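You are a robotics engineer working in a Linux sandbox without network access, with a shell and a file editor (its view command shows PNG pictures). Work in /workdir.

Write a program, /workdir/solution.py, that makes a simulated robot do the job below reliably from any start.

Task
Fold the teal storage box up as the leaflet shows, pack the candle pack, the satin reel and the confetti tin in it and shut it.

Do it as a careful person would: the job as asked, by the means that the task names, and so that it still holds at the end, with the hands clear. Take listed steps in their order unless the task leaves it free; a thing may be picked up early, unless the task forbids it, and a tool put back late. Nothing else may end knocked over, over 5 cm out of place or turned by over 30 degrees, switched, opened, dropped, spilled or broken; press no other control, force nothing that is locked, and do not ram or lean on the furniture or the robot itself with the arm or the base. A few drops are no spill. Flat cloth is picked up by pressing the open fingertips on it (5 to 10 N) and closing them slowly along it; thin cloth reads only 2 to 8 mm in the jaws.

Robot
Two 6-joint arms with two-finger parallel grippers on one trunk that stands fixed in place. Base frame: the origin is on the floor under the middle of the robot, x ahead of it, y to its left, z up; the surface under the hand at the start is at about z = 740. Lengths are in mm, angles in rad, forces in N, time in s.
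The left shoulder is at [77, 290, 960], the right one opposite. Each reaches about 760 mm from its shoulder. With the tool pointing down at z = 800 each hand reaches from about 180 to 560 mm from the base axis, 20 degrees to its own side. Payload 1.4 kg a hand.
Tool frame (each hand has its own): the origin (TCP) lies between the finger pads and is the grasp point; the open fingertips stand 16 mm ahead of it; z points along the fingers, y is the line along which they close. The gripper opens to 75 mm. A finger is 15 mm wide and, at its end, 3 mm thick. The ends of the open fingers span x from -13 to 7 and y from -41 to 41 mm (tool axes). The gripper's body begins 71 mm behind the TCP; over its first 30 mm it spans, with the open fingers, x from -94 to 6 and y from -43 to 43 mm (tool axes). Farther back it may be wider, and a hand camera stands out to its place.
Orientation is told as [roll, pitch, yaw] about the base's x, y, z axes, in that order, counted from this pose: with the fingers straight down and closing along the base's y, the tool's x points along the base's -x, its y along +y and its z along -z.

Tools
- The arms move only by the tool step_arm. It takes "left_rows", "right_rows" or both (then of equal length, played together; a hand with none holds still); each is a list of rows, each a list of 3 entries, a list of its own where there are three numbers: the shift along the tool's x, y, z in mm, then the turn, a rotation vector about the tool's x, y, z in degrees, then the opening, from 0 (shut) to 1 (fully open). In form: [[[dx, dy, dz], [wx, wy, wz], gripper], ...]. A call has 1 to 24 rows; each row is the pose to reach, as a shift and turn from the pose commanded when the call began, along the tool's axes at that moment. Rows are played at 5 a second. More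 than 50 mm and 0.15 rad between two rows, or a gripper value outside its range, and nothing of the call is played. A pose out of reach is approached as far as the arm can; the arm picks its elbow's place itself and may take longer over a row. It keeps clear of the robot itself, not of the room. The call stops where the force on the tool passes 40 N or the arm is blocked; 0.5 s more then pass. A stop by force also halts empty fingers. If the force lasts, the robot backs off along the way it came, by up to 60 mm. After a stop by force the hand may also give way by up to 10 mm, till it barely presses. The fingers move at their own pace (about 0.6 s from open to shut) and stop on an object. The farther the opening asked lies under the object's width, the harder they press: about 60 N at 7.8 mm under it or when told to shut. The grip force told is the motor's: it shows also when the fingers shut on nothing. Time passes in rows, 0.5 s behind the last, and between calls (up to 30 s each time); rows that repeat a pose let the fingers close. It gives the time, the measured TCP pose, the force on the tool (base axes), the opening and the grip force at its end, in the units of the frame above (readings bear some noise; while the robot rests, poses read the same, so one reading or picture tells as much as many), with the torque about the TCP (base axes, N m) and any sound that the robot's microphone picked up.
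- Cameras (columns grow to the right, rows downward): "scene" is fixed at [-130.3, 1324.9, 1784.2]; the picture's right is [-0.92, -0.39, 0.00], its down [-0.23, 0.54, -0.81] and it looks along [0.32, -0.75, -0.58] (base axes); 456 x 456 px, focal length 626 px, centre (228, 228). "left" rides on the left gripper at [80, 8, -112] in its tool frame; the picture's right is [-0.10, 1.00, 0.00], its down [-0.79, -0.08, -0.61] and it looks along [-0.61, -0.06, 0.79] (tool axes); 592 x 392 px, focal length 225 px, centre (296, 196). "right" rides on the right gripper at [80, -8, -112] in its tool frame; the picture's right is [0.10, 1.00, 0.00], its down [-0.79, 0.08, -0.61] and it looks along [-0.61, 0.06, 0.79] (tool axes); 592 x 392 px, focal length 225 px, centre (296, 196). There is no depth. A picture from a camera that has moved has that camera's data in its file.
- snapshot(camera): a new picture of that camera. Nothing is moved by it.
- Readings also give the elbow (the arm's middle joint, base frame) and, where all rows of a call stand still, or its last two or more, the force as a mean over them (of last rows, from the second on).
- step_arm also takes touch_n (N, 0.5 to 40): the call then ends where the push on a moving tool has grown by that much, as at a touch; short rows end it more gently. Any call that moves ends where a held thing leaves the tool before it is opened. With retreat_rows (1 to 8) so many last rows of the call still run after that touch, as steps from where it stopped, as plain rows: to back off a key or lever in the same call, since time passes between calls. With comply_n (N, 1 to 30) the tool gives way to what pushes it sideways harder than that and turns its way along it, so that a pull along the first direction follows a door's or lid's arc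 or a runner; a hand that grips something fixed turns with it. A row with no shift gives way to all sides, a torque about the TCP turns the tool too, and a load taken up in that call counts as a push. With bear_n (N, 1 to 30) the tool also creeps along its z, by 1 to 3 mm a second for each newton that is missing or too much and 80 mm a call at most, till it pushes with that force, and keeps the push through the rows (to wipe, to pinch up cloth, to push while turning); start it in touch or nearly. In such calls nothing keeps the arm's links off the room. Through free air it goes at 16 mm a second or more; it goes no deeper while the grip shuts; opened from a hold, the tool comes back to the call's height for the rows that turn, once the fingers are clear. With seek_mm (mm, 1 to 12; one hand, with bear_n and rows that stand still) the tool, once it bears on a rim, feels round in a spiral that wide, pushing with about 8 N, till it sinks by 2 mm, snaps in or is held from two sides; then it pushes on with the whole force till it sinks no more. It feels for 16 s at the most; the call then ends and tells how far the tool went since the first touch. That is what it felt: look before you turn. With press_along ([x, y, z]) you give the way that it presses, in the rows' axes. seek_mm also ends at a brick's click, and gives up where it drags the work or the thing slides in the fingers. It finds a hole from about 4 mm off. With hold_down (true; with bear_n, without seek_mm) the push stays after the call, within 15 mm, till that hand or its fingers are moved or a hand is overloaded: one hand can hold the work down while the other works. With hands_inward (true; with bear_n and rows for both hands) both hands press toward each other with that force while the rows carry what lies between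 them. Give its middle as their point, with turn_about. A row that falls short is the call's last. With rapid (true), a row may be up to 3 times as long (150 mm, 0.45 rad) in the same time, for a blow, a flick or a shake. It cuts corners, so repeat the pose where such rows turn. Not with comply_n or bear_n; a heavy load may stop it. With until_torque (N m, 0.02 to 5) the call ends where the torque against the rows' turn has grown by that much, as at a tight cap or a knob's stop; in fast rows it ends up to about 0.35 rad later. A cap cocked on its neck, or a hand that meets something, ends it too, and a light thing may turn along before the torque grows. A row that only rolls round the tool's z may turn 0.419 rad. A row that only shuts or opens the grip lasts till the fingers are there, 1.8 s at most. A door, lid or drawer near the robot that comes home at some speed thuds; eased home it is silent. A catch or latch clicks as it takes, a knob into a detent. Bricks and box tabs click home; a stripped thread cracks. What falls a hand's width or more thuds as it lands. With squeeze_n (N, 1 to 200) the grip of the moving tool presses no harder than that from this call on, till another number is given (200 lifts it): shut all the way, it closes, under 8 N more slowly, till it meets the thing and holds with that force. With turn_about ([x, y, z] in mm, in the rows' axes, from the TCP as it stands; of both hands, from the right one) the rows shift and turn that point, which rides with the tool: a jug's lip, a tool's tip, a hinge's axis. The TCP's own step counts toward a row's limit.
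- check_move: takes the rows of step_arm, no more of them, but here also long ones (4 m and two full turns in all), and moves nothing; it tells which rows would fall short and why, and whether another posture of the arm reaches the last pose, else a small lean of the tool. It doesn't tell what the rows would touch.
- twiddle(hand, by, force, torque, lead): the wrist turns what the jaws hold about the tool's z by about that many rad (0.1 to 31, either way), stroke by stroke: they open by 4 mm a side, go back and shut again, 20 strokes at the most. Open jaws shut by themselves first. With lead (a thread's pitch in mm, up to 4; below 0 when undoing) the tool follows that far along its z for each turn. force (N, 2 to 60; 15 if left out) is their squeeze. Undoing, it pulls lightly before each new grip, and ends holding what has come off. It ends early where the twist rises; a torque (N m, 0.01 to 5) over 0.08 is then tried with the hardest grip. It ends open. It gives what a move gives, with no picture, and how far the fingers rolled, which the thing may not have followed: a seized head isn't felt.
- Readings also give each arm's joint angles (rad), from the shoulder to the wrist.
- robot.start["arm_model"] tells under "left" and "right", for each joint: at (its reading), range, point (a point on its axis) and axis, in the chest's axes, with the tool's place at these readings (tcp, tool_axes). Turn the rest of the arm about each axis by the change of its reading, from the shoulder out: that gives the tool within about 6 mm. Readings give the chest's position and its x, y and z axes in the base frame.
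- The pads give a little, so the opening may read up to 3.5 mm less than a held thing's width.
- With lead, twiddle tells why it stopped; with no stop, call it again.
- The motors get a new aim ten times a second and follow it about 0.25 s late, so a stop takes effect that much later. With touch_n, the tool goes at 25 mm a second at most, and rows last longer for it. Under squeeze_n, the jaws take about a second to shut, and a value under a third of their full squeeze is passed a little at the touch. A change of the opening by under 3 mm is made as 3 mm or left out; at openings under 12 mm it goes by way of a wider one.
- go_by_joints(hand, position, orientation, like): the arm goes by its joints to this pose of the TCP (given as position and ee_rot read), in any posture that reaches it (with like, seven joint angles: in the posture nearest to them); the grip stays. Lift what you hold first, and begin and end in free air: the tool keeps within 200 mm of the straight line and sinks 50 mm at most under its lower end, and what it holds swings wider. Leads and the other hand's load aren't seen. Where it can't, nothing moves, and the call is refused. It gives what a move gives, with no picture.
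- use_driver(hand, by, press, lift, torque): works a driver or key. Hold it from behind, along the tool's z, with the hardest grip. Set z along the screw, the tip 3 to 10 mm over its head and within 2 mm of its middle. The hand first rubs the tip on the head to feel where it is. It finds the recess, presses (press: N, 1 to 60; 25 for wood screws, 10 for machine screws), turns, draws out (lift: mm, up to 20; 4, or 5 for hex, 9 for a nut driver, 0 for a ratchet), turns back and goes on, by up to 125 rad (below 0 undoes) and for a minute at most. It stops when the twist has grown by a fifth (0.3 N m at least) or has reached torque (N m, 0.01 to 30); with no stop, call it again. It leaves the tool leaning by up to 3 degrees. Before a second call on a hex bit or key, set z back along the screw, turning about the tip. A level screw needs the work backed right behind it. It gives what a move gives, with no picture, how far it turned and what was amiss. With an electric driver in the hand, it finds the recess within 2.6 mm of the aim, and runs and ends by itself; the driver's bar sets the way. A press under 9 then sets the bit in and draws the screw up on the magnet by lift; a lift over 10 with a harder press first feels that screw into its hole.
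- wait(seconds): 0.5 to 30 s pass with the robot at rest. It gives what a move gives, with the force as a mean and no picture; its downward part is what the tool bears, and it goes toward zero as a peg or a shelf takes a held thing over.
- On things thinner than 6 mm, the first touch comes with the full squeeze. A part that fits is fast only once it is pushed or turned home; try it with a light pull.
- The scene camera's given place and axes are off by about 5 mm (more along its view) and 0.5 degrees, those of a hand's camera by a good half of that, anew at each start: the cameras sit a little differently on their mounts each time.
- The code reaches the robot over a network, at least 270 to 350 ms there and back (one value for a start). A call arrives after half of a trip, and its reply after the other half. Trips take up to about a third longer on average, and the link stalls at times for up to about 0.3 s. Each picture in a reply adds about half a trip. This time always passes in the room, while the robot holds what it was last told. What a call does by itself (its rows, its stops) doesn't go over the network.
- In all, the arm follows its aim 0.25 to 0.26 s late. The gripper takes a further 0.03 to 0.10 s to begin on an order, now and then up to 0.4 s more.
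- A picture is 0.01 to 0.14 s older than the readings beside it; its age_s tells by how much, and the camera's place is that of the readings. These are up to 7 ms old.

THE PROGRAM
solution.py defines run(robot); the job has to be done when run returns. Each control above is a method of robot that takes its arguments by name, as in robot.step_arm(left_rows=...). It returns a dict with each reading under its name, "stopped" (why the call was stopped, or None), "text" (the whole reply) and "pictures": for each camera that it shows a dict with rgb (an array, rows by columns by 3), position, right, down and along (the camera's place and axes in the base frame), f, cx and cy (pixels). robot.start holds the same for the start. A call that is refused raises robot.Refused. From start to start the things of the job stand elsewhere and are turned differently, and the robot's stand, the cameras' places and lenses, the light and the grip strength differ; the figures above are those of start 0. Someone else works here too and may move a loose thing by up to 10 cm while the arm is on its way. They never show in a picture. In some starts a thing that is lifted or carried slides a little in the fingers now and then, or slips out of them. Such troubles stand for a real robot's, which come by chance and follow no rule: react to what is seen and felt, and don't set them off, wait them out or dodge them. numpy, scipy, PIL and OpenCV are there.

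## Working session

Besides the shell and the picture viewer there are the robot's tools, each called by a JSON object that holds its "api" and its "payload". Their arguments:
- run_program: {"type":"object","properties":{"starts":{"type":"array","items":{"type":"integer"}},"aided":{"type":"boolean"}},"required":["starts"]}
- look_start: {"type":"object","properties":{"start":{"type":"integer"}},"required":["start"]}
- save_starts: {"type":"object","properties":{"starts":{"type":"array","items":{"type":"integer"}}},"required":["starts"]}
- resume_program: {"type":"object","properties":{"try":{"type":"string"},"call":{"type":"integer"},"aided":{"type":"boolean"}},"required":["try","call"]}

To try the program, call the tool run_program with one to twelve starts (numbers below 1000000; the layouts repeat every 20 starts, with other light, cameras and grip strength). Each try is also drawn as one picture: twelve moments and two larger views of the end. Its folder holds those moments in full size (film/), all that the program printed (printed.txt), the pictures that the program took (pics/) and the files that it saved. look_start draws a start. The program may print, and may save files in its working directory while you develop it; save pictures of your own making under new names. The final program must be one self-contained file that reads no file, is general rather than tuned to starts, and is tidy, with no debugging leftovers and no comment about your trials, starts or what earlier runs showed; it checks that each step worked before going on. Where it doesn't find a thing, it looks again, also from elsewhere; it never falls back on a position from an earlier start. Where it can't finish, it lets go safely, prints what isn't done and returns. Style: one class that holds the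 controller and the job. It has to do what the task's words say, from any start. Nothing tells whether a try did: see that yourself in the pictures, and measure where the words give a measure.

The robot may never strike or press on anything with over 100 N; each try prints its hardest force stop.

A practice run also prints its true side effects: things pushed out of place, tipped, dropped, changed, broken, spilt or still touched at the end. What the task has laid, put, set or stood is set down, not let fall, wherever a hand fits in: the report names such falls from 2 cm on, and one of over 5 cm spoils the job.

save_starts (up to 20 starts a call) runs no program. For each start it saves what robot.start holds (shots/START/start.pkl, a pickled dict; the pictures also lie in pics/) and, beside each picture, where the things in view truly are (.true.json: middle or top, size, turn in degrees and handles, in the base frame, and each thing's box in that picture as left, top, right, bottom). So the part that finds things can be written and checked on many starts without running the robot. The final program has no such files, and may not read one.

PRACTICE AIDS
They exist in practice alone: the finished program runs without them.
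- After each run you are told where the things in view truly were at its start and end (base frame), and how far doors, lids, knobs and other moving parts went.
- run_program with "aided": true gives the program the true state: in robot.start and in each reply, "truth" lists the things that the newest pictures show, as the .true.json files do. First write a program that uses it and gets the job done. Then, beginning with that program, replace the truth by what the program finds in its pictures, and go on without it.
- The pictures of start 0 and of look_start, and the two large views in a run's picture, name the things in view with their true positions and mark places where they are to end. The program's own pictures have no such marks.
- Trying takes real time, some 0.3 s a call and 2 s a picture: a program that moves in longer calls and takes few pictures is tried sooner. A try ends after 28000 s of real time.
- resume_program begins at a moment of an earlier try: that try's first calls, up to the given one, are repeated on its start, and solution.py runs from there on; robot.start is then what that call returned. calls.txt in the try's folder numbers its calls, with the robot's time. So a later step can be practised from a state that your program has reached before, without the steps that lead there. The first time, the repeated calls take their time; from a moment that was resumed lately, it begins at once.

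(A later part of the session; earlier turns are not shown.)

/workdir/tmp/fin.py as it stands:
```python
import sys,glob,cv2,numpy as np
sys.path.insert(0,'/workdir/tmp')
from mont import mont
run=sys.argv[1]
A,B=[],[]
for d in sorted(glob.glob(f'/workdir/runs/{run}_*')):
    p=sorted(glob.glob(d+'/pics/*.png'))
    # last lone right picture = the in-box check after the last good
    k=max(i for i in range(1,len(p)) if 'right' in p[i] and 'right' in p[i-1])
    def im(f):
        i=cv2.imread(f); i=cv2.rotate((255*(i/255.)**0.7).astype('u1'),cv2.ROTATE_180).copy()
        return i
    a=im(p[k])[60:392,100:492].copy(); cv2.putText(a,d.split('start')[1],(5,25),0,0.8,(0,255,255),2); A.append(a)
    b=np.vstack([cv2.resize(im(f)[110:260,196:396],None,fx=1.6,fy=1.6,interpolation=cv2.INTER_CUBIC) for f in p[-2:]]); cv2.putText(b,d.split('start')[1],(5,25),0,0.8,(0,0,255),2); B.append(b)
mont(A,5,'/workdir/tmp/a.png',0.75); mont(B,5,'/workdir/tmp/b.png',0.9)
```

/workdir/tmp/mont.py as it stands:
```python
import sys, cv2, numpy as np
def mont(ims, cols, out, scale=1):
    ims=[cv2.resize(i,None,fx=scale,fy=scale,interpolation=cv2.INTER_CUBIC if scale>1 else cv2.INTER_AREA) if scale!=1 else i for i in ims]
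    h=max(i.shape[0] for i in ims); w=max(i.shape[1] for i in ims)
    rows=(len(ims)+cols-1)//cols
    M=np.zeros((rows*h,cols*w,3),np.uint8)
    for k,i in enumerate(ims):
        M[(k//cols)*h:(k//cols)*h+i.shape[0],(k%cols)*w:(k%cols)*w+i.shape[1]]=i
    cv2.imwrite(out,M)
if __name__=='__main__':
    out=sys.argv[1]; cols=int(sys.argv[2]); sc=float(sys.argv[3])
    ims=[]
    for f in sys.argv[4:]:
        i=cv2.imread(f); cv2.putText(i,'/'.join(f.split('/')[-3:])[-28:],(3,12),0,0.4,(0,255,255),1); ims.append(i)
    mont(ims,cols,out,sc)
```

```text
truly, parts that move: teal storage box front wall turns from 90 (shut) to 0 (open) degrees: 0 at the start, 0 to 121.9 on the way, 89.2 at the end; teal storage box right front ear turns from 90 (shut) to 0 (open) degrees: -0 at the start, -0 to 159.6 on the way, 89.5 at the end; teal storage box right outer wall turns from 90 (shut) to 0 (open) degrees: -0 at the start, -0.1 to 90.5 on the way, 89.6 at the end; teal storage box right wall top turns from 90 (shut) to 0 (open) degrees: 0 at the start, -0.1 to 98.5 on the way, 80.1 at the end; teal storage box left front ear turns from 90 (shut) to 0 (open) degrees: -0 at the start, -0.4 to 164.4 on the way, 89.5 at the end; teal storage box back wall turns from 90 (shut) to 0 (open) degrees: -0 at the start, -0.1 to 91.3 on the way, 91.2 at the end; teal storage box left outer wall turns from 90 (shut) to 0 (open) degrees: -0 at the start, -0 to 90.5 on the way, 89.6 at the end; teal storage box right back ear turns from 90 (shut) to 0 (open) degrees: 0 at the start, -5 to 153.9 on the way, 89.5 at the end
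The box is folded, packed and shut.

start 51: the program ran to its end; ended at 675 s after 369 calls; force stops 2, the hardest at 40 N; side effects: none; picture: runs/106_start51/film.png
truly, at the start (base frame, mm): teal storage box middle [378.0, 137.0, 741.0], turned -60.0 degrees; candle pack middle [542.0, -170.0, 753.0], turned -91.0 degrees; teal storage box inside top [381.0, 139.0, 743.0], turned -60.0 degrees; satin reel middle [447.0, -164.0, 754.0], turned -104.0 degrees; confetti tin middle [367.0, -159.0, 754.0], turned -84.0 degrees; teal storage box front wall middle [303.0, 93.0, 741.0], turned to 0.0 degrees (shut 90.0, open 0.0); teal storage box left front ear middle [246.0, 193.0, 741.0], turned to -0.0 degrees (shut 90.0, open 0.0); teal storage box left outer wall middle [316.0, 244.0, 741.0], turned to -0.0 degrees (shut 90.0, open 0.0); teal storage box left wall top middle [299.0, 273.0, 741.0], turned to 0.0 degrees (shut 90.0, open 0.0); teal storage box left inner wall middle [282.0, 302.0, 741.0], turned to 0.0 degrees (shut 90.0, open 0.0); teal storage box back wall middle [453.0, 181.0, 741.0], turned to -0.0 degrees (shut 90.0, open 0.0); teal storage box left back ear middle [394.0, 279.0, 741.0], turned to 0.0 degrees (shut 90.0, open 0.0); teal storage box right front ear middle [362.0, -6.0, 741.0], turned to -0.0 degrees (shut 90.0, open 0.0); teal storage box right outer wall middle [440.0, 29.0, 741.0], turned to -0.0 degrees (shut 90.0, open 0.0); parts tray middle [462.0, -165.0, 745.0], turned -94.0 degrees; teal storage box right wall top middle [457.0, 0.0, 741.0], turned to 0.0 degrees (shut 90.0, open 0.0)
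truly, at the end (base frame, mm): teal storage box left wall top middle [360.0, 137.0, 803.0], turned to 80.0 degrees (shut 90.0, open 0.0); parts tray middle [462.0, -165.0, 745.0], turned -94.0 degrees; teal storage box left outer wall middle [360.0, 141.0, 772.0], turned to 89.6 degrees (shut 90.0, open 0.0); teal storage box left inner wall middle [360.0, 134.0, 774.0], turned to 99.2 degrees (shut 90.0, open 0.0); teal storage box right wall top middle [362.0, -43.0, 803.0], turned to 80.0 degrees (shut 90.0, open 0.0); teal storage box right outer wall middle [362.0, -46.0, 772.0], turned to 89.6 degrees (shut 90.0, open 0.0); teal storage box right inner wall middle [362.0, -39.0, 774.0], turned to 99.2 degrees (shut 90.0, open 0.0); teal storage box lid middle [361.0, 47.0, 800.0], turned to 91.2 degrees (shut 90.0, open 0.0); teal storage box front wall middle [304.0, 46.0, 772.0], turned to 89.2 degrees (shut 90.0, open 0.0); dusting rag middle [779.0, -235.0, 752.0], its own corners [[701.0, -207.0, 745.0], [701.0, -271.0, 741.0], [839.0, -343.0, 741.0], [894.0, -218.0, 742.0]], 32% lying open
truly, parts that move: teal storage box front wall turns from 90 (shut) to 0 (open) degrees: 0 at the start, 0 to 123.7 on the way, 89.2 at the end; teal storage box left front ear turns from 90 (shut) to 0 (open) degrees: -0 at the start, -0.3 to 158.5 on the way, 89.5 at the end; teal storage box left outer wall turns from 90 (shut) to 0 (open) degrees: -0 at the start, -0 to 90.5 on the way, 89.6 at the end; teal storage box left wall top turns from 90 (shut) to 0 (open) degrees: 0 at the start, 0 to 98.3 on the way, 80 at the end; teal storage box left inner wall turns from 90 (shut) to 0 (open) degrees: 0 at the start, 0 to 110.9 on the way, 99.2 at the end; teal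 storage box back wall turns from 90 (shut) to 0 (open) degrees: -0 at the start, -0 to 91.3 on the way, 91.2 at the end; teal storage box left back ear turns from 90 (shut) to 0 (open) degrees: 0 at the start, -0.9 to 164 on the way, 89.5 at the end; teal storage box right front ear turns from 90 (shut) to 0 (open) degrees: -0 at the start, -0 to 156.7 on the way, 89.5 at the end
Trying to raise the front wall: a move fell short: stopped in row 2 (left hand): the force on the tool passed its limit at 40 N (the readings are from after the stop); the commanded pose is now the measured one
Trying to raise the front wall: a move fell short: stopped in row 2 (left hand): the force on the tool passed its limit at 40 N (the readings are from after the stop); the commanded pose is now the measured one
Trying to put the wings in: the box has shifted
The box is folded, packed and shut.

start 52: the program ran to its end; ended at 583 s after 332 calls; force stops 0; side effects: none; picture: runs/106_start52/film.png
truly, at the start (base frame, mm): teal storage box middle [377.0, 166.0, 741.0], turned -67.0 degrees; candle pack middle [540.0, -190.0, 753.0], turned -76.0 degrees; teal storage box inside top [380.0, 167.0, 743.0], turned -67.0 degrees; satin reel middle [447.0, -208.0, 754.0], turned -89.0 degrees; confetti tin middle [368.0, -223.0, 754.0], turned -69.0 degrees; teal storage box front wall middle [297.0, 132.0, 741.0], turned to 0.0 degrees (shut 90.0, open 0.0); teal storage box right front ear middle [343.0, 26.0, 741.0], turned to -0.0 degrees (shut 90.0, open 0.0); parts tray middle [462.0, -205.0, 745.0], turned -79.0 degrees; teal storage box right outer wall middle [425.0, 51.0, 741.0], turned to -0.0 degrees (shut 90.0, open 0.0); teal storage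 box right wall top middle [439.0, 20.0, 741.0], turned to 0.0 degrees (shut 90.0, open 0.0); teal storage box left front ear middle [253.0, 238.0, 741.0], turned to -0.0 degrees (shut 90.0, open 0.0); teal storage box right inner wall middle [452.0, -10.0, 741.0], turned to 0.0 degrees (shut 90.0, open 0.0); teal storage box back wall middle [457.0, 200.0, 741.0], turned to -0.0 degrees (shut 90.0, open 0.0); teal storage box right back ear middle [501.0, 93.0, 741.0], turned to 0.0 degrees (shut 90.0, open 0.0); teal storage box left outer wall middle [328.0, 280.0, 741.0], turned to -0.0 degrees (shut 90.0, open 0.0); teal storage box left wall top middle [315.0, 311.0, 741.0], turned to 0.0 degrees (shut 90.0, open 0.0)
truly, at the end (base frame, mm): parts tray middle [462.0, -205.0, 745.0], turned -79.0 degrees; teal storage box left wall top middle [401.0, 142.0, 803.0], turned to 79.9 degrees (shut 90.0, open 0.0); teal storage box left outer wall middle [401.0, 145.0, 772.0], turned to 89.6 degrees (shut 90.0, open 0.0); teal storage box left inner wall middle [401.0, 138.0, 774.0], turned to 99.3 degrees (shut 90.0, open 0.0); teal storage box right wall top middle [408.0, -38.0, 803.0], turned to 80.3 degrees (shut 90.0, open 0.0); teal storage box right outer wall middle [408.0, -41.0, 772.0], turned to 89.6 degrees (shut 90.0, open 0.0); teal storage box right inner wall middle [408.0, -34.0, 774.0], turned to 99.0 degrees (shut 90.0, open 0.0); teal storage box lid middle [405.0, 52.0, 800.0], turned to 91.2 degrees (shut 90.0, open 0.0); teal storage box front wall middle [348.0, 50.0, 772.0], turned to 89.2 degrees (shut 90.0, open 0.0); dusting rag middle [779.0, -235.0, 752.0], its own corners [[701.0, -207.0, 745.0], [701.0, -272.0, 741.0], [839.0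, -344.0, 741.0], [894.0, -219.0, 742.0]], 32% lying open; window rag middle [747.0, 475.0, 755.0], its own corners [[767.0, 506.0, 742.0], [808.0, 405.0, 775.0], [713.0, 375.0, 774.0], [669.0, 549.0, 744.0]], 37% lying open
truly, parts that move: teal storage box front wall turns from 90 (shut) to 0 (open) degrees: 0 at the start, 0 to 124.6 on the way, 89.2 at the end; teal storage box right front ear turns from 90 (shut) to 0 (open) degrees: -0 at the start, -0 to 158.4 on the way, 89.5 at the end; teal storage box right outer wall turns from 90 (shut) to 0 (open) degrees: -0 at the start, -0 to 90.5 on the way, 89.6 at the end; teal storage box right wall top turns from 90 (shut) to 0 (open) degrees: 0 at the start, -0.1 to 98.7 on the way, 80.3 at the end; teal storage box left front ear turns from 90 (shut) to 0 (open) degrees: -0 at the start, -0.3 to 160.3 on the way, 89.5 at the end; teal storage box right inner wall turns from 90 (shut) to 0 (open) degrees: 0 at the start, 0 to 108.1 on the way, 99 at the end; teal storage box back wall turns from 90 (shut) to 0 (open) degrees: -0 at the start, -0 to 91.3 on the way, 91.2 at the end; teal storage box right back ear turns from 90 (shut) to 0 (open) degrees: 0 at the start, -3.6 to 158.8 on the way, 89.5 at the end
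The box is folded, packed and shut.

start 53: the program ran to its end; ended at 643 s after 341 calls; force stops 0; side effects: none; picture: runs/106_start53/film.png
truly, at the start (base frame, mm): teal storage box middle [412.0, 136.0, 741.0], turned -72.0 degrees; candle pack middle [531.0, -195.0, 753.0], turned -83.0 degrees; teal storage box inside top [415.0, 137.0, 743.0], turned -72.0 degrees; satin reel middle [436.0, -202.0, 754.0], turned -96.0 degrees; confetti tin middle [357.0, -207.0, 754.0], turned -76.0 degrees; parts tray middle [451.0, -201.0, 745.0], turned -86.0 degrees; teal storage box front wall middle [329.0, 109.0, 741.0], turned to 0.0 degrees (shut 90.0, open 0.0); teal storage box right front ear middle [365.0, 0.0, 741.0], turned to -0.0 degrees (shut 90.0, open 0.0); teal storage box left front ear middle [295.0, 219.0, 741.0], turned to -0.0 degrees (shut 90.0, open 0.0); teal storage box right inner wall middle [470.0, -46.0, 741.0], turned to 0.0 degrees (shut 90.0, open 0.0); teal storage box right outer wall middle [449.0, 17.0, 741.0], turned to -0.0 degrees (shut 90.0, open 0.0); teal storage box right wall top middle [460.0, -15.0, 741.0], turned to 0.0 degrees (shut 90.0, open 0.0); teal storage box left outer wall middle [374.0, 254.0, 741.0], turned to -0.0 degrees (shut 90.0, open 0.0); teal storage box left wall top middle [363.0, 286.0, 741.0], turned to 0.0 degrees (shut 90.0, open 0.0); teal storage box back wall middle [495.0, 162.0, 741.0], turned to -0.0 degrees (shut 90.0, open 0.0); teal storage box left inner wall middle [353.0, 318.0, 741.0], turned to 0.0 degrees (shut 90.0, open 0.0)
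truly, at the end (base frame, mm): parts tray middle [451.0, -201.0, 745.0], turned -86.0 degrees; teal storage box left wall top middle [403.0, 138.0, 803.0], turned to 79.9 degrees (shut 90.0, open 0.0); teal storage box left outer wall middle [403.0, 142.0, 772.0], turned to 89.6 degrees (shut 90.0, open 0.0); teal storage box left inner wall middle [403.0, 135.0, 774.0], turned to 99.4 degrees (shut 90.0, open 0.0); teal storage box right wall top middle [408.0, -42.0, 803.0], turned to 79.9 degrees (shut 90.0, open 0.0); teal storage box right outer wall middle [409.0, -45.0, 772.0], turned to 89.6 degrees (shut 90.0, open 0.0); teal storage box right inner wall middle [408.0, -38.0, 774.0], turned to 99.3 degrees (shut 90.0, open 0.0); teal storage box lid middle [406.0, 48.0, 800.0], turned to 91.2 degrees (shut 90.0, open 0.0); teal storage box front wall middle [349.0, 47.0, 772.0], turned to 89.2 degrees (shut 90.0, open 0.0); dusting rag middle [779.0, -235.0, 752.0], its own corners [[701.0, -207.0, 745.0], [701.0, -272.0, 741.0], [839.0, -344.0, 741.0], [894.0, -219.0, 742.0]], 32% lying open; window rag middle [747.0, 475.0, 755.0], its own corners [[767.0, 506.0, 742.0], [808.0, 405.0, 775.0], [713.0, 375.0, 774.0], [669.0, 549.0, 744.0]], 37% lying open
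truly, parts that move: teal storage box front wall turns from 90 (shut) to 0 (open) degrees: 0 at the start, 0 to 122.6 on the way, 89.2 at the end; teal storage box right front ear turns from 90 (shut) to 0 (open) degrees: -0 at the start, -0 to 157.8 on the way, 89.5 at the end; teal storage box left front ear turns from 90 (shut) to 0 (open) degrees: -0 at the start, -0.3 to 161.4 on the way, 89.5 at the end; teal storage box right inner wall turns from 90 (shut) to 0 (open) degrees: 0 at the start, 0 to 109 on the way, 99.3 at the end; teal storage box right outer wall turns from 90 (shut) to 0 (open) degrees: -0 at the start, -0.7 to 90.5 on the way, 89.6 at the end; teal storage box right wall top turns from 90 (shut) to 0 (open) degrees: 0 at the start, -0.1 to 98.6 on the way, 79.9 at the end; teal storage box left outer wall turns from 90 (shut) to 0 (open) degrees: -0 at the start, -0 to 90.6 on the way, 89.6 at the end; teal storage box left wall top turns from 90 (shut) to 0 (open) degrees: 0 at the start, 0 to 97.8 on the way, 79.9 at the end
The box is folded, packed and shut.

start 54: the program ran to its end; ended at 632 s after 342 calls; force stops 0; side effects: none; picture: runs/106_start54/film.png
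truly, at the start (base frame, mm): teal storage box middle [407.0, 164.0, 741.0], turned -68.0 degrees; candle pack middle [526.0, -172.0, 753.0], turned -87.0 degrees; teal storage box inside top [411.0, 165.0, 743.0], turned -68.0 degrees; satin reel middle [431.0, -172.0, 754.0], turned -100.0 degrees; confetti tin middle [351.0, -172.0, 754.0], turned -80.0 degrees; teal storage box front wall middle [327.0, 131.0, 741.0], turned to 0.0 degrees (shut 90.0, open 0.0); teal storage box left front ear middle [285.0, 238.0, 741.0], turned to -0.0 degrees (shut 90.0, open 0.0); teal storage box right front ear middle [371.0, 25.0, 741.0], turned to -0.0 degrees (shut 90.0, open 0.0); teal storage box left outer wall middle [361.0, 279.0, 741.0], turned to -0.0 degrees (shut 90.0, open 0.0); teal storage box right outer wall middle [454.0, 49.0, 741.0], turned to -0.0 degrees (shut 90.0, open 0.0); teal storage box left wall top middle [348.0, 310.0, 741.0], turned to 0.0 degrees (shut 90.0, open 0.0); teal storage box back wall middle [488.0, 196.0, 741.0], turned to -0.0 degrees (shut 90.0, open 0.0); teal storage box right wall top middle [467.0, 17.0, 741.0], turned to 0.0 degrees (shut 90.0, open 0.0); teal storage box left inner wall middle [336.0, 341.0, 741.0], turned to 0.0 degrees (shut 90.0, open 0.0); teal storage box right inner wall middle [479.0, -14.0, 741.0], turned to 0.0 degrees (shut 90.0, open 0.0); teal storage box left back ear middle [444.0, 302.0, 741.0], turned to 0.0 degrees (shut 90.0, open 0.0)
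truly, at the end (base frame, mm): parts tray middle [446.0, -172.0, 745.0], turned -90.0 degrees; teal storage box left wall top middle [403.0, 137.0, 803.0], turned to 79.7 degrees (shut 90.0, open 0.0); teal storage box left outer wall middle [403.0, 141.0, 772.0], turned to 89.6 degrees (shut 90.0, open 0.0); teal storage box left inner wall middle [403.0, 134.0, 774.0], turned to 99.5 degrees (shut 90.0, open 0.0); teal storage box right wall top middle [407.0, -43.0, 803.0], turned to 80.0 degrees (shut 90.0, open 0.0); teal storage box right outer wall middle [407.0, -46.0, 772.0], turned to 89.6 degrees (shut 90.0, open 0.0); teal storage box right inner wall middle [407.0, -39.0, 774.0], turned to 99.2 degrees (shut 90.0, open 0.0); teal storage box lid middle [406.0, 47.0, 800.0], turned to 91.2 degrees (shut 90.0, open 0.0); teal storage box front wall middle [348.0, 46.0, 772.0], turned to 89.2 degrees (shut 90.0, open 0.0); dusting rag middle [779.0, -235.0, 752.0], its own corners [[701.0, -207.0, 745.0], [701.0, -272.0, 741.0], [839.0, -344.0, 741.0], [894.0, -219.0, 742.0]], 32% lying open; window rag middle [747.0, 475.0, 755.0], its own corners [[767.0, 506.0, 742.0], [808.0, 405.0, 775.0], [713.0, 375.0, 774.0], [669.0, 549.0, 744.0]], 37% lying open
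truly, parts that move: teal storage box front wall turns from 90 (shut) to 0 (open) degrees: 0 at the start, 0 to 123.3 on the way, 89.2 at the end; teal storage box left front ear turns from 90 (shut) to 0 (open) degrees: -0 at the start, -0.5 to 161.3 on the way, 89.5 at the end; teal storage box right front ear turns from 90 (shut) to 0 (open) degrees: -0 at the start, -0 to 157.2 on the way, 89.5 at the end; teal storage box left outer wall turns from 90 (shut) to 0 (open) degrees: -0 at the start, -0.1 to 90.5 on the way, 89.6 at the end; teal storage box right outer wall turns from 90 (shut) to 0 (open) degrees: -0 at the start, -1.7 to 90.5 on the way, 89.6 at the end; teal storage box left wall top turns from 90 (shut) to 0 (open) degrees: 0 at the start, -0.1 to 98.1 on the way, 79.7 at the end; teal storage box back wall turns from 90 (shut) to 0 (open) degrees: -0 at the start, -0 to 91.3 on the way, 91.2 at the end; teal storage box right wall top turns from 90 (shut) to 0 (open) degrees: 0 at the start, -0.1 to 98.7 on the way, 80 at the end
The box is folded, packed and shut.

start 55: the program ran to its end; ended at 584 s after 329 calls; force stops 0; side effects: none; picture: runs/106_start55/film.png
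truly, at the start (base frame, mm): teal storage box middle [385.0, 165.0, 741.0], turned -100.0 degrees; candle pack middle [539.0, -180.0, 753.0], turned -85.0 degrees; teal storage box inside top [389.0, 165.0, 743.0], turned -100.0 degrees; satin reel middle [444.0, -184.0, 754.0], turned -98.0 degrees; confetti tin middle [364.0, -187.0, 754.0], turned -78.0 degrees; parts tray middle [459.0, -183.0, 745.0], turned -88.0 degrees; teal storage box right inner wall middle [352.0, -23.0, 741.0], turned to 0.0 degrees (shut 90.0, open 0.0); teal storage box right front ear middle [281.0, 67.0, 741.0], turned to -0.0 degrees (shut 90.0, open 0.0); teal storage box right outer wall middle [364.0, 43.0, 741.0], turned to -0.0 degrees (shut 90.0, open 0.0); teal storage box right wall top middle [358.0, 10.0, 741.0], turned to 0.0 degrees (shut 90.0, open 0.0); teal storage box front wall middle [299.0, 180.0, 741.0], turned to 0.0 degrees (shut 90.0, open 0.0); teal storage box right back ear middle [450.0, 38.0, 741.0], turned to 0.0 degrees (shut 90.0, open 0.0); teal storage box back wall middle [471.0, 151.0, 741.0], turned to -0.0 degrees (shut 90.0, open 0.0); teal storage box left front ear middle [320.0, 293.0, 741.0], turned to -0.0 degrees (shut 90.0, open 0.0); teal storage box right lid wing middle [538.0, 33.0, 741.0], turned to 0.0 degrees (shut 90.0, open 0.0); teal storage box left outer wall middle [406.0, 288.0, 741.0], turned to -0.0 degrees (shut 90.0, open 0.0)
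truly, at the end (base frame, mm): teal storage box left wall top middle [392.0, 137.0, 803.0], turned to 80.5 degrees (shut 90.0, open 0.0); parts tray middle [459.0, -183.0, 745.0], turned -88.0 degrees; teal storage box left outer wall middle [392.0, 140.0, 772.0], turned to 89.6 degrees (shut 90.0, open 0.0); teal storage box left inner wall middle [392.0, 133.0, 774.0], turned to 98.7 degrees (shut 90.0, open 0.0); teal storage box right wall top middle [393.0, -44.0, 803.0], turned to 80.0 degrees (shut 90.0, open 0.0); teal storage box right outer wall middle [393.0, -47.0, 772.0], turned to 89.6 degrees (shut 90.0, open 0.0); teal storage box right inner wall middle [393.0, -40.0, 774.0], turned to 99.3 degrees (shut 90.0, open 0.0); teal storage box lid middle [393.0, 47.0, 800.0], turned to 91.2 degrees (shut 90.0, open 0.0); teal storage box front wall middle [335.0, 46.0, 772.0], turned to 89.2 degrees (shut 90.0, open 0.0); dusting rag middle [779.0, -235.0, 752.0], its own corners [[701.0, -207.0, 745.0], [701.0, -272.0, 741.0], [839.0, -344.0, 741.0], [894.0, -219.0, 742.0]], 32% lying open
truly, parts that move: teal storage box right inner wall turns from 90 (shut) to 0 (open) degrees: 0 at the start, -0.1 to 110.3 on the way, 99.3 at the end; teal storage box right front ear turns from 90 (shut) to 0 (open) degrees: -0 at the start, -0 to 156.8 on the way, 89.5 at the end; teal storage box right outer wall turns from 90 (shut) to 0 (open) degrees: -0 at the start, -0.4 to 90.4 on the way, 89.6 at the end; teal storage box right wall top turns from 90 (shut) to 0 (open) degrees: 0 at the start, -0.1 to 98.7 on the way, 80 at the end; teal storage box front wall turns from 90 (shut) to 0 (open) degrees: 0 at the start, 0 to 123.8 on the way, 89.2 at the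 end; teal storage box right back ear turns from 90 (shut) to 0 (open) degrees: 0 at the start, -6 to 155.9 on the way, 89.5 at the end; teal storage box back wall turns from 90 (shut) to 0 (open) degrees: -0 at the start, -0 to 91.3 on the way, 91.2 at the end; teal storage box left front ear turns from 90 (shut) to 0 (open) degrees: -0 at the start, -0.4 to 157.3 on the way, 89.5 at the end
The box is folded, packed and shut.

start 56: the program ran to its end; ended at 606 s after 327 calls; force stops 0; side effects: none; picture: runs/106_start56/film.png
truly, at the start (base frame, mm): teal storage box middle [405.0, 121.0, 741.0], turned -109.0 degrees; candle pack middle [537.0, -197.0, 753.0], turned -89.0 degrees; teal storage box inside top [409.0, 120.0, 743.0], turned -109.0 degrees; satin reel middle [442.0, -194.0, 754.0], turned -102.0 degrees; confetti tin middle [362.0, -192.0, 754.0], turned -82.0 degrees; teal storage box front wall middle [323.0, 149.0, 741.0], turned to 0.0 degrees (shut 90.0, open 0.0); teal storage box right front ear middle [287.0, 39.0, 741.0], turned to -0.0 degrees (shut 90.0, open 0.0); parts tray middle [457.0, -195.0, 745.0], turned -92.0 degrees; teal storage box right outer wall middle [365.0, 3.0, 741.0], turned to -0.0 degrees (shut 90.0, open 0.0); teal storage box right inner wall middle [344.0, -60.0, 741.0], turned to 0.0 degrees (shut 90.0, open 0.0); teal storage box left front ear middle [360.0, 257.0, 741.0], turned to -0.0 degrees (shut 90.0, open 0.0); teal storage box right wall top middle [355.0, -29.0, 741.0], turned to 0.0 degrees (shut 90.0, open 0.0); teal storage box back wall middle [488.0, 93.0, 741.0], turned to -0.0 degrees (shut 90.0, open 0.0); teal storage box left outer wall middle [444.0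, 239.0, 741.0], turned to -0.0 degrees (shut 90.0, open 0.0); teal storage box right back ear middle [450.0, -15.0, 741.0], turned to 0.0 degrees (shut 90.0, open 0.0); teal storage box left wall top middle [455.0, 271.0, 741.0], turned to 0.0 degrees (shut 90.0, open 0.0)
truly, at the end (base frame, mm): parts tray middle [457.0, -195.0, 745.0], turned -92.0 degrees; teal storage box left wall top middle [400.0, 138.0, 803.0], turned to 80.1 degrees (shut 90.0, open 0.0); teal storage box left outer wall middle [399.0, 141.0, 772.0], turned to 89.6 degrees (shut 90.0, open 0.0); teal storage box left inner wall middle [400.0, 134.0, 774.0], turned to 99.2 degrees (shut 90.0, open 0.0); teal storage box right wall top middle [403.0, -43.0, 803.0], turned to 80.0 degrees (shut 90.0, open 0.0); teal storage box right outer wall middle [403.0, -46.0, 772.0], turned to 89.6 degrees (shut 90.0, open 0.0); teal storage box right inner wall middle [403.0, -39.0, 774.0], turned to 99.3 degrees (shut 90.0, open 0.0); teal storage box lid middle [402.0, 48.0, 800.0], turned to 91.2 degrees (shut 90.0, open 0.0); teal storage box front wall middle [344.0, 46.0, 772.0], turned to 89.2 degrees (shut 90.0, open 0.0); dusting rag middle [779.0, -235.0, 752.0], its own corners [[701.0, -207.0, 745.0], [701.0, -272.0, 741.0], [839.0, -344.0, 741.0], [894.0, -219.0, 742.0]], 32% lying open; window rag middle [747.0, 475.0, 755.0], its own corners [[767.0, 506.0, 742.0], [808.0, 405.0, 775.0], [713.0, 375.0, 774.0], [669.0, 549.0, 744.0]], 37% lying open
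truly, parts that move: teal storage box front wall turns from 90 (shut) to 0 (open) degrees: 0 at the start, 0 to 122 on the way, 89.2 at the end; teal storage box right front ear turns from 90 (shut) to 0 (open) degrees: -0 at the start, -0 to 156.9 on the way, 89.5 at the end; teal storage box right outer wall turns from 90 (shut) to 0 (open) degrees: -0 at the start, -0.8 to 90.5 on the way, 89.6 at the end; teal storage box right inner wall turns from 90 (shut) to 0 (open) degrees: 0 at the start, 0 to 110.8 on the way, 99.3 at the end; teal storage box left front ear turns from 90 (shut) to 0 (open) degrees: -0 at the start, -0.3 to 161.1 on the way, 89.5 at the end; teal storage box right wall top turns from 90 (shut) to 0 (open) degrees: 0 at the start, -0.1 to 98.7 on the way, 80 at the end; teal storage box back wall turns from 90 (shut) to 0 (open) degrees: -0 at the start, -0.1 to 91.3 on the way, 91.2 at the end; teal storage box left outer wall turns from 90 (shut) to 0 (open) degrees: -0 at the start, -0 to 90.5 on the way, 89.6 at the end
The box is folded, packed and shut.

start 57: the program ran to its end; ended at 628 s after 344 calls; force stops 0; side effects: none; picture: runs/106_start57/film.png
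truly, at the start (base frame, mm): teal storage box middle [379.0, 145.0, 741.0], turned -70.0 degrees; candle pack middle [541.0, -190.0, 753.0], turned -76.0 degrees; teal storage box inside top [382.0, 146.0, 743.0], turned -70.0 degrees; satin reel middle [448.0, -209.0, 754.0], turned -89.0 degrees; confetti tin middle [369.0, -225.0, 754.0], turned -69.0 degrees; teal storage box front wall middle [297.0, 115.0, 741.0], turned to 0.0 degrees (shut 90.0, open 0.0); teal storage box left front ear middle [259.0, 223.0, 741.0], turned to -0.0 degrees (shut 90.0, open 0.0); teal storage box right front ear middle [338.0, 8.0, 741.0], turned to -0.0 degrees (shut 90.0, open 0.0); teal storage box left outer wall middle [336.0, 261.0, 741.0], turned to -0.0 degrees (shut 90.0, open 0.0); teal storage box right outer wall middle [421.0, 28.0, 741.0], turned to -0.0 degrees (shut 90.0, open 0.0); teal storage box back wall middle [461.0, 175.0, 741.0], turned to -0.0 degrees (shut 90.0, open 0.0); parts tray middle [463.0, -206.0, 745.0], turned -79.0 degrees; teal storage box left wall top middle [325.0, 293.0, 741.0], turned to 0.0 degrees (shut 90.0, open 0.0); teal storage box right wall top middle [433.0, -4.0, 741.0], turned to 0.0 degrees (shut 90.0, open 0.0); teal storage box left back ear middle [420.0, 282.0, 741.0], turned to 0.0 degrees (shut 90.0, open 0.0); teal storage box right back ear middle [499.0, 66.0, 741.0], turned to 0.0 degrees (shut 90.0, open 0.0)
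truly, at the end (base frame, mm): parts tray middle [463.0, -206.0, 745.0], turned -79.0 degrees; teal storage box left wall top middle [396.0, 137.0, 803.0], turned to 79.7 degrees (shut 90.0, open 0.0); teal storage box left outer wall middle [396.0, 141.0, 772.0], turned to 89.6 degrees (shut 90.0, open 0.0); teal storage box left inner wall middle [396.0, 133.0, 774.0], turned to 99.6 degrees (shut 90.0, open 0.0); teal storage box right wall top middle [399.0, -43.0, 803.0], turned to 79.9 degrees (shut 90.0, open 0.0); teal storage box right outer wall middle [400.0, -46.0, 772.0], turned to 89.6 degrees (shut 90.0, open 0.0); teal storage box right inner wall middle [399.0, -39.0, 774.0], turned to 99.4 degrees (shut 90.0, open 0.0); teal storage box lid middle [398.0, 47.0, 800.0], turned to 91.2 degrees (shut 90.0, open 0.0); teal storage box front wall middle [341.0, 46.0, 772.0], turned to 89.2 degrees (shut 90.0, open 0.0); dusting rag middle [779.0, -235.0, 752.0], its own corners [[701.0, -207.0, 745.0], [701.0, -272.0, 741.0], [839.0, -344.0, 741.0], [894.0, -219.0, 742.0]], 32% lying open; window rag middle [747.0, 475.0, 755.0], its own corners [[767.0, 506.0, 742.0], [808.0, 405.0, 775.0], [713.0, 375.0, 774.0], [669.0, 549.0, 744.0]], 37% lying open
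truly, parts that move: teal storage box front wall turns from 90 (shut) to 0 (open) degrees: 0 at the start, 0 to 122.6 on the way, 89.2 at the end; teal storage box left front ear turns from 90 (shut) to 0 (open) degrees: -0 at the start, -0.1 to 161.4 on the way, 89.5 at the end; teal storage box right front ear turns from 90 (shut) to 0 (open) degrees: -0 at the start, -0 to 159.3 on the way, 89.5 at the end; teal storage box left outer wall turns from 90 (shut) to 0 (open) degrees: -0 at the start, -0 to 90.5 on the way, 89.6 at the end; teal storage box right outer wall turns from 90 (shut) to 0 (open) degrees: -0 at the start, -0.2 to 90.5 on the way, 89.6 at the end; teal storage box back wall turns from 90 (shut) to 0 (open) degrees: -0 at the start, -0 to 91.3 on the way, 91.2 at the end; teal storage box left wall top turns from 90 (shut) to 0 (open) degrees: 0 at the start, 0 to 98.5 on the way, 79.7 at the end; teal storage box right wall top turns from 90 (shut) to 0 (open) degrees: 0 at the start, -0.1 to 98.9 on the way, 79.9 at the end
The box is folded, packed and shut.
```

```bash
cd /workdir && python3 tmp/fin.py 106; md5sum solution.py runs/105_start38/solution.py runs/106_start57/solution.py; grep -h Trying runs/10[56]_*/printed.txt | cut -c1-110
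```

```text
d693eafc9c046e84a489693f3465e864  solution.py
d693eafc9c046e84a489693f3465e864  runs/105_start38/solution.py
d693eafc9c046e84a489693f3465e864  runs/106_start57/solution.py
Trying to put the wings in: the box has shifted
Trying to raise the front wall: a move fell short: stopped in row 2 (left hand): the force on the tool passed 
Trying to raise the front wall: a move fell short: stopped in row 2 (left hand): the force on the tool passed 
Trying to put the wings in: the box has shifted
```

View /workdir/tmp/a.png

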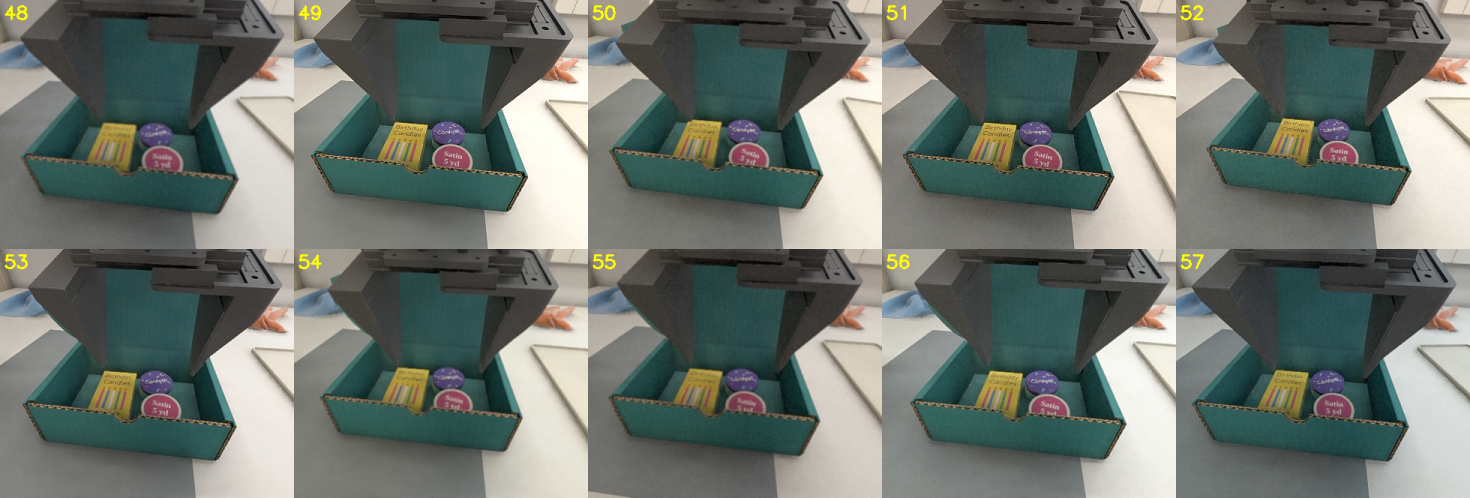

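View /workdir/tmp/b.png

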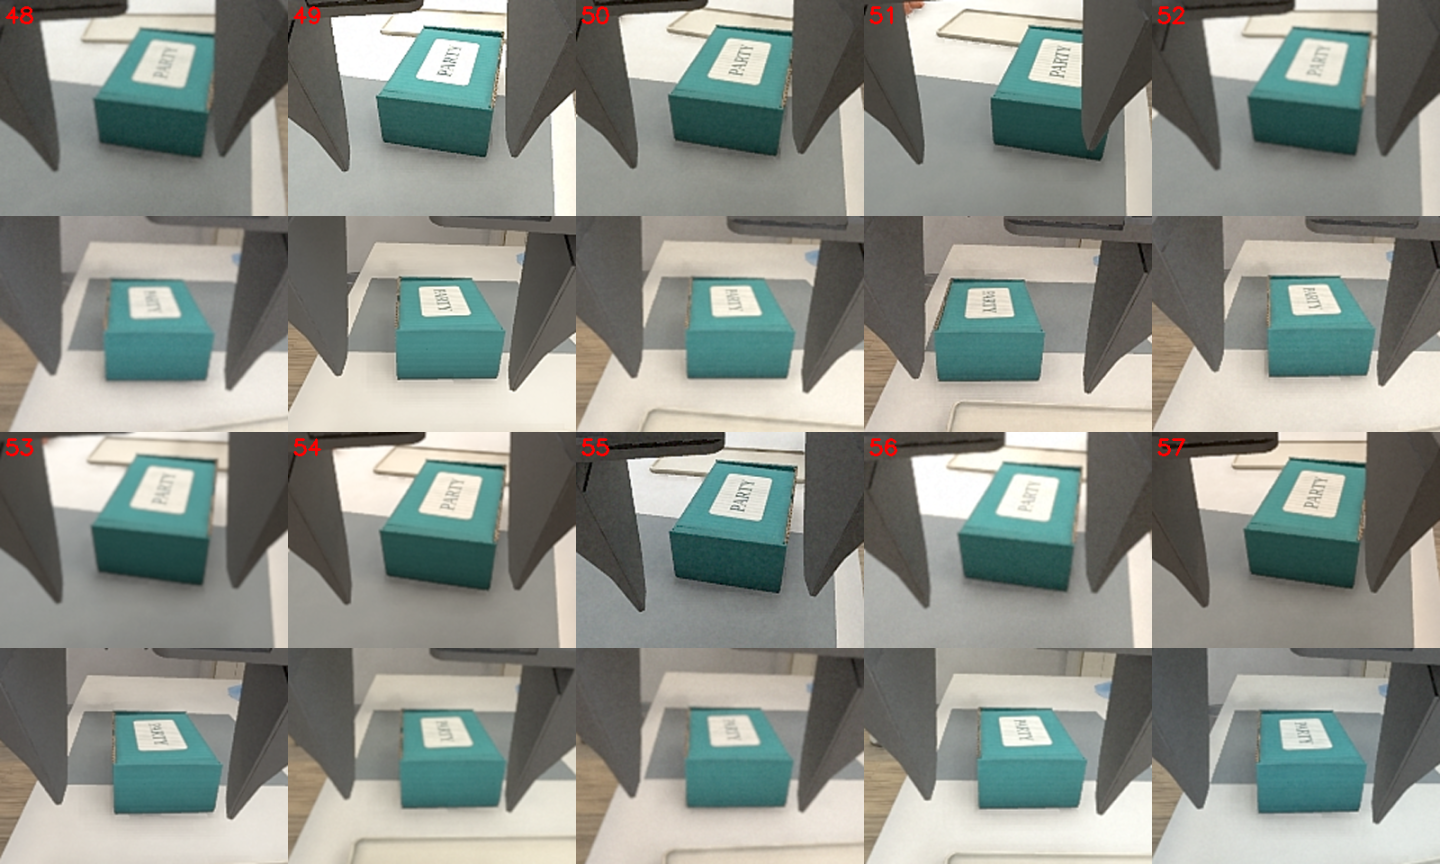

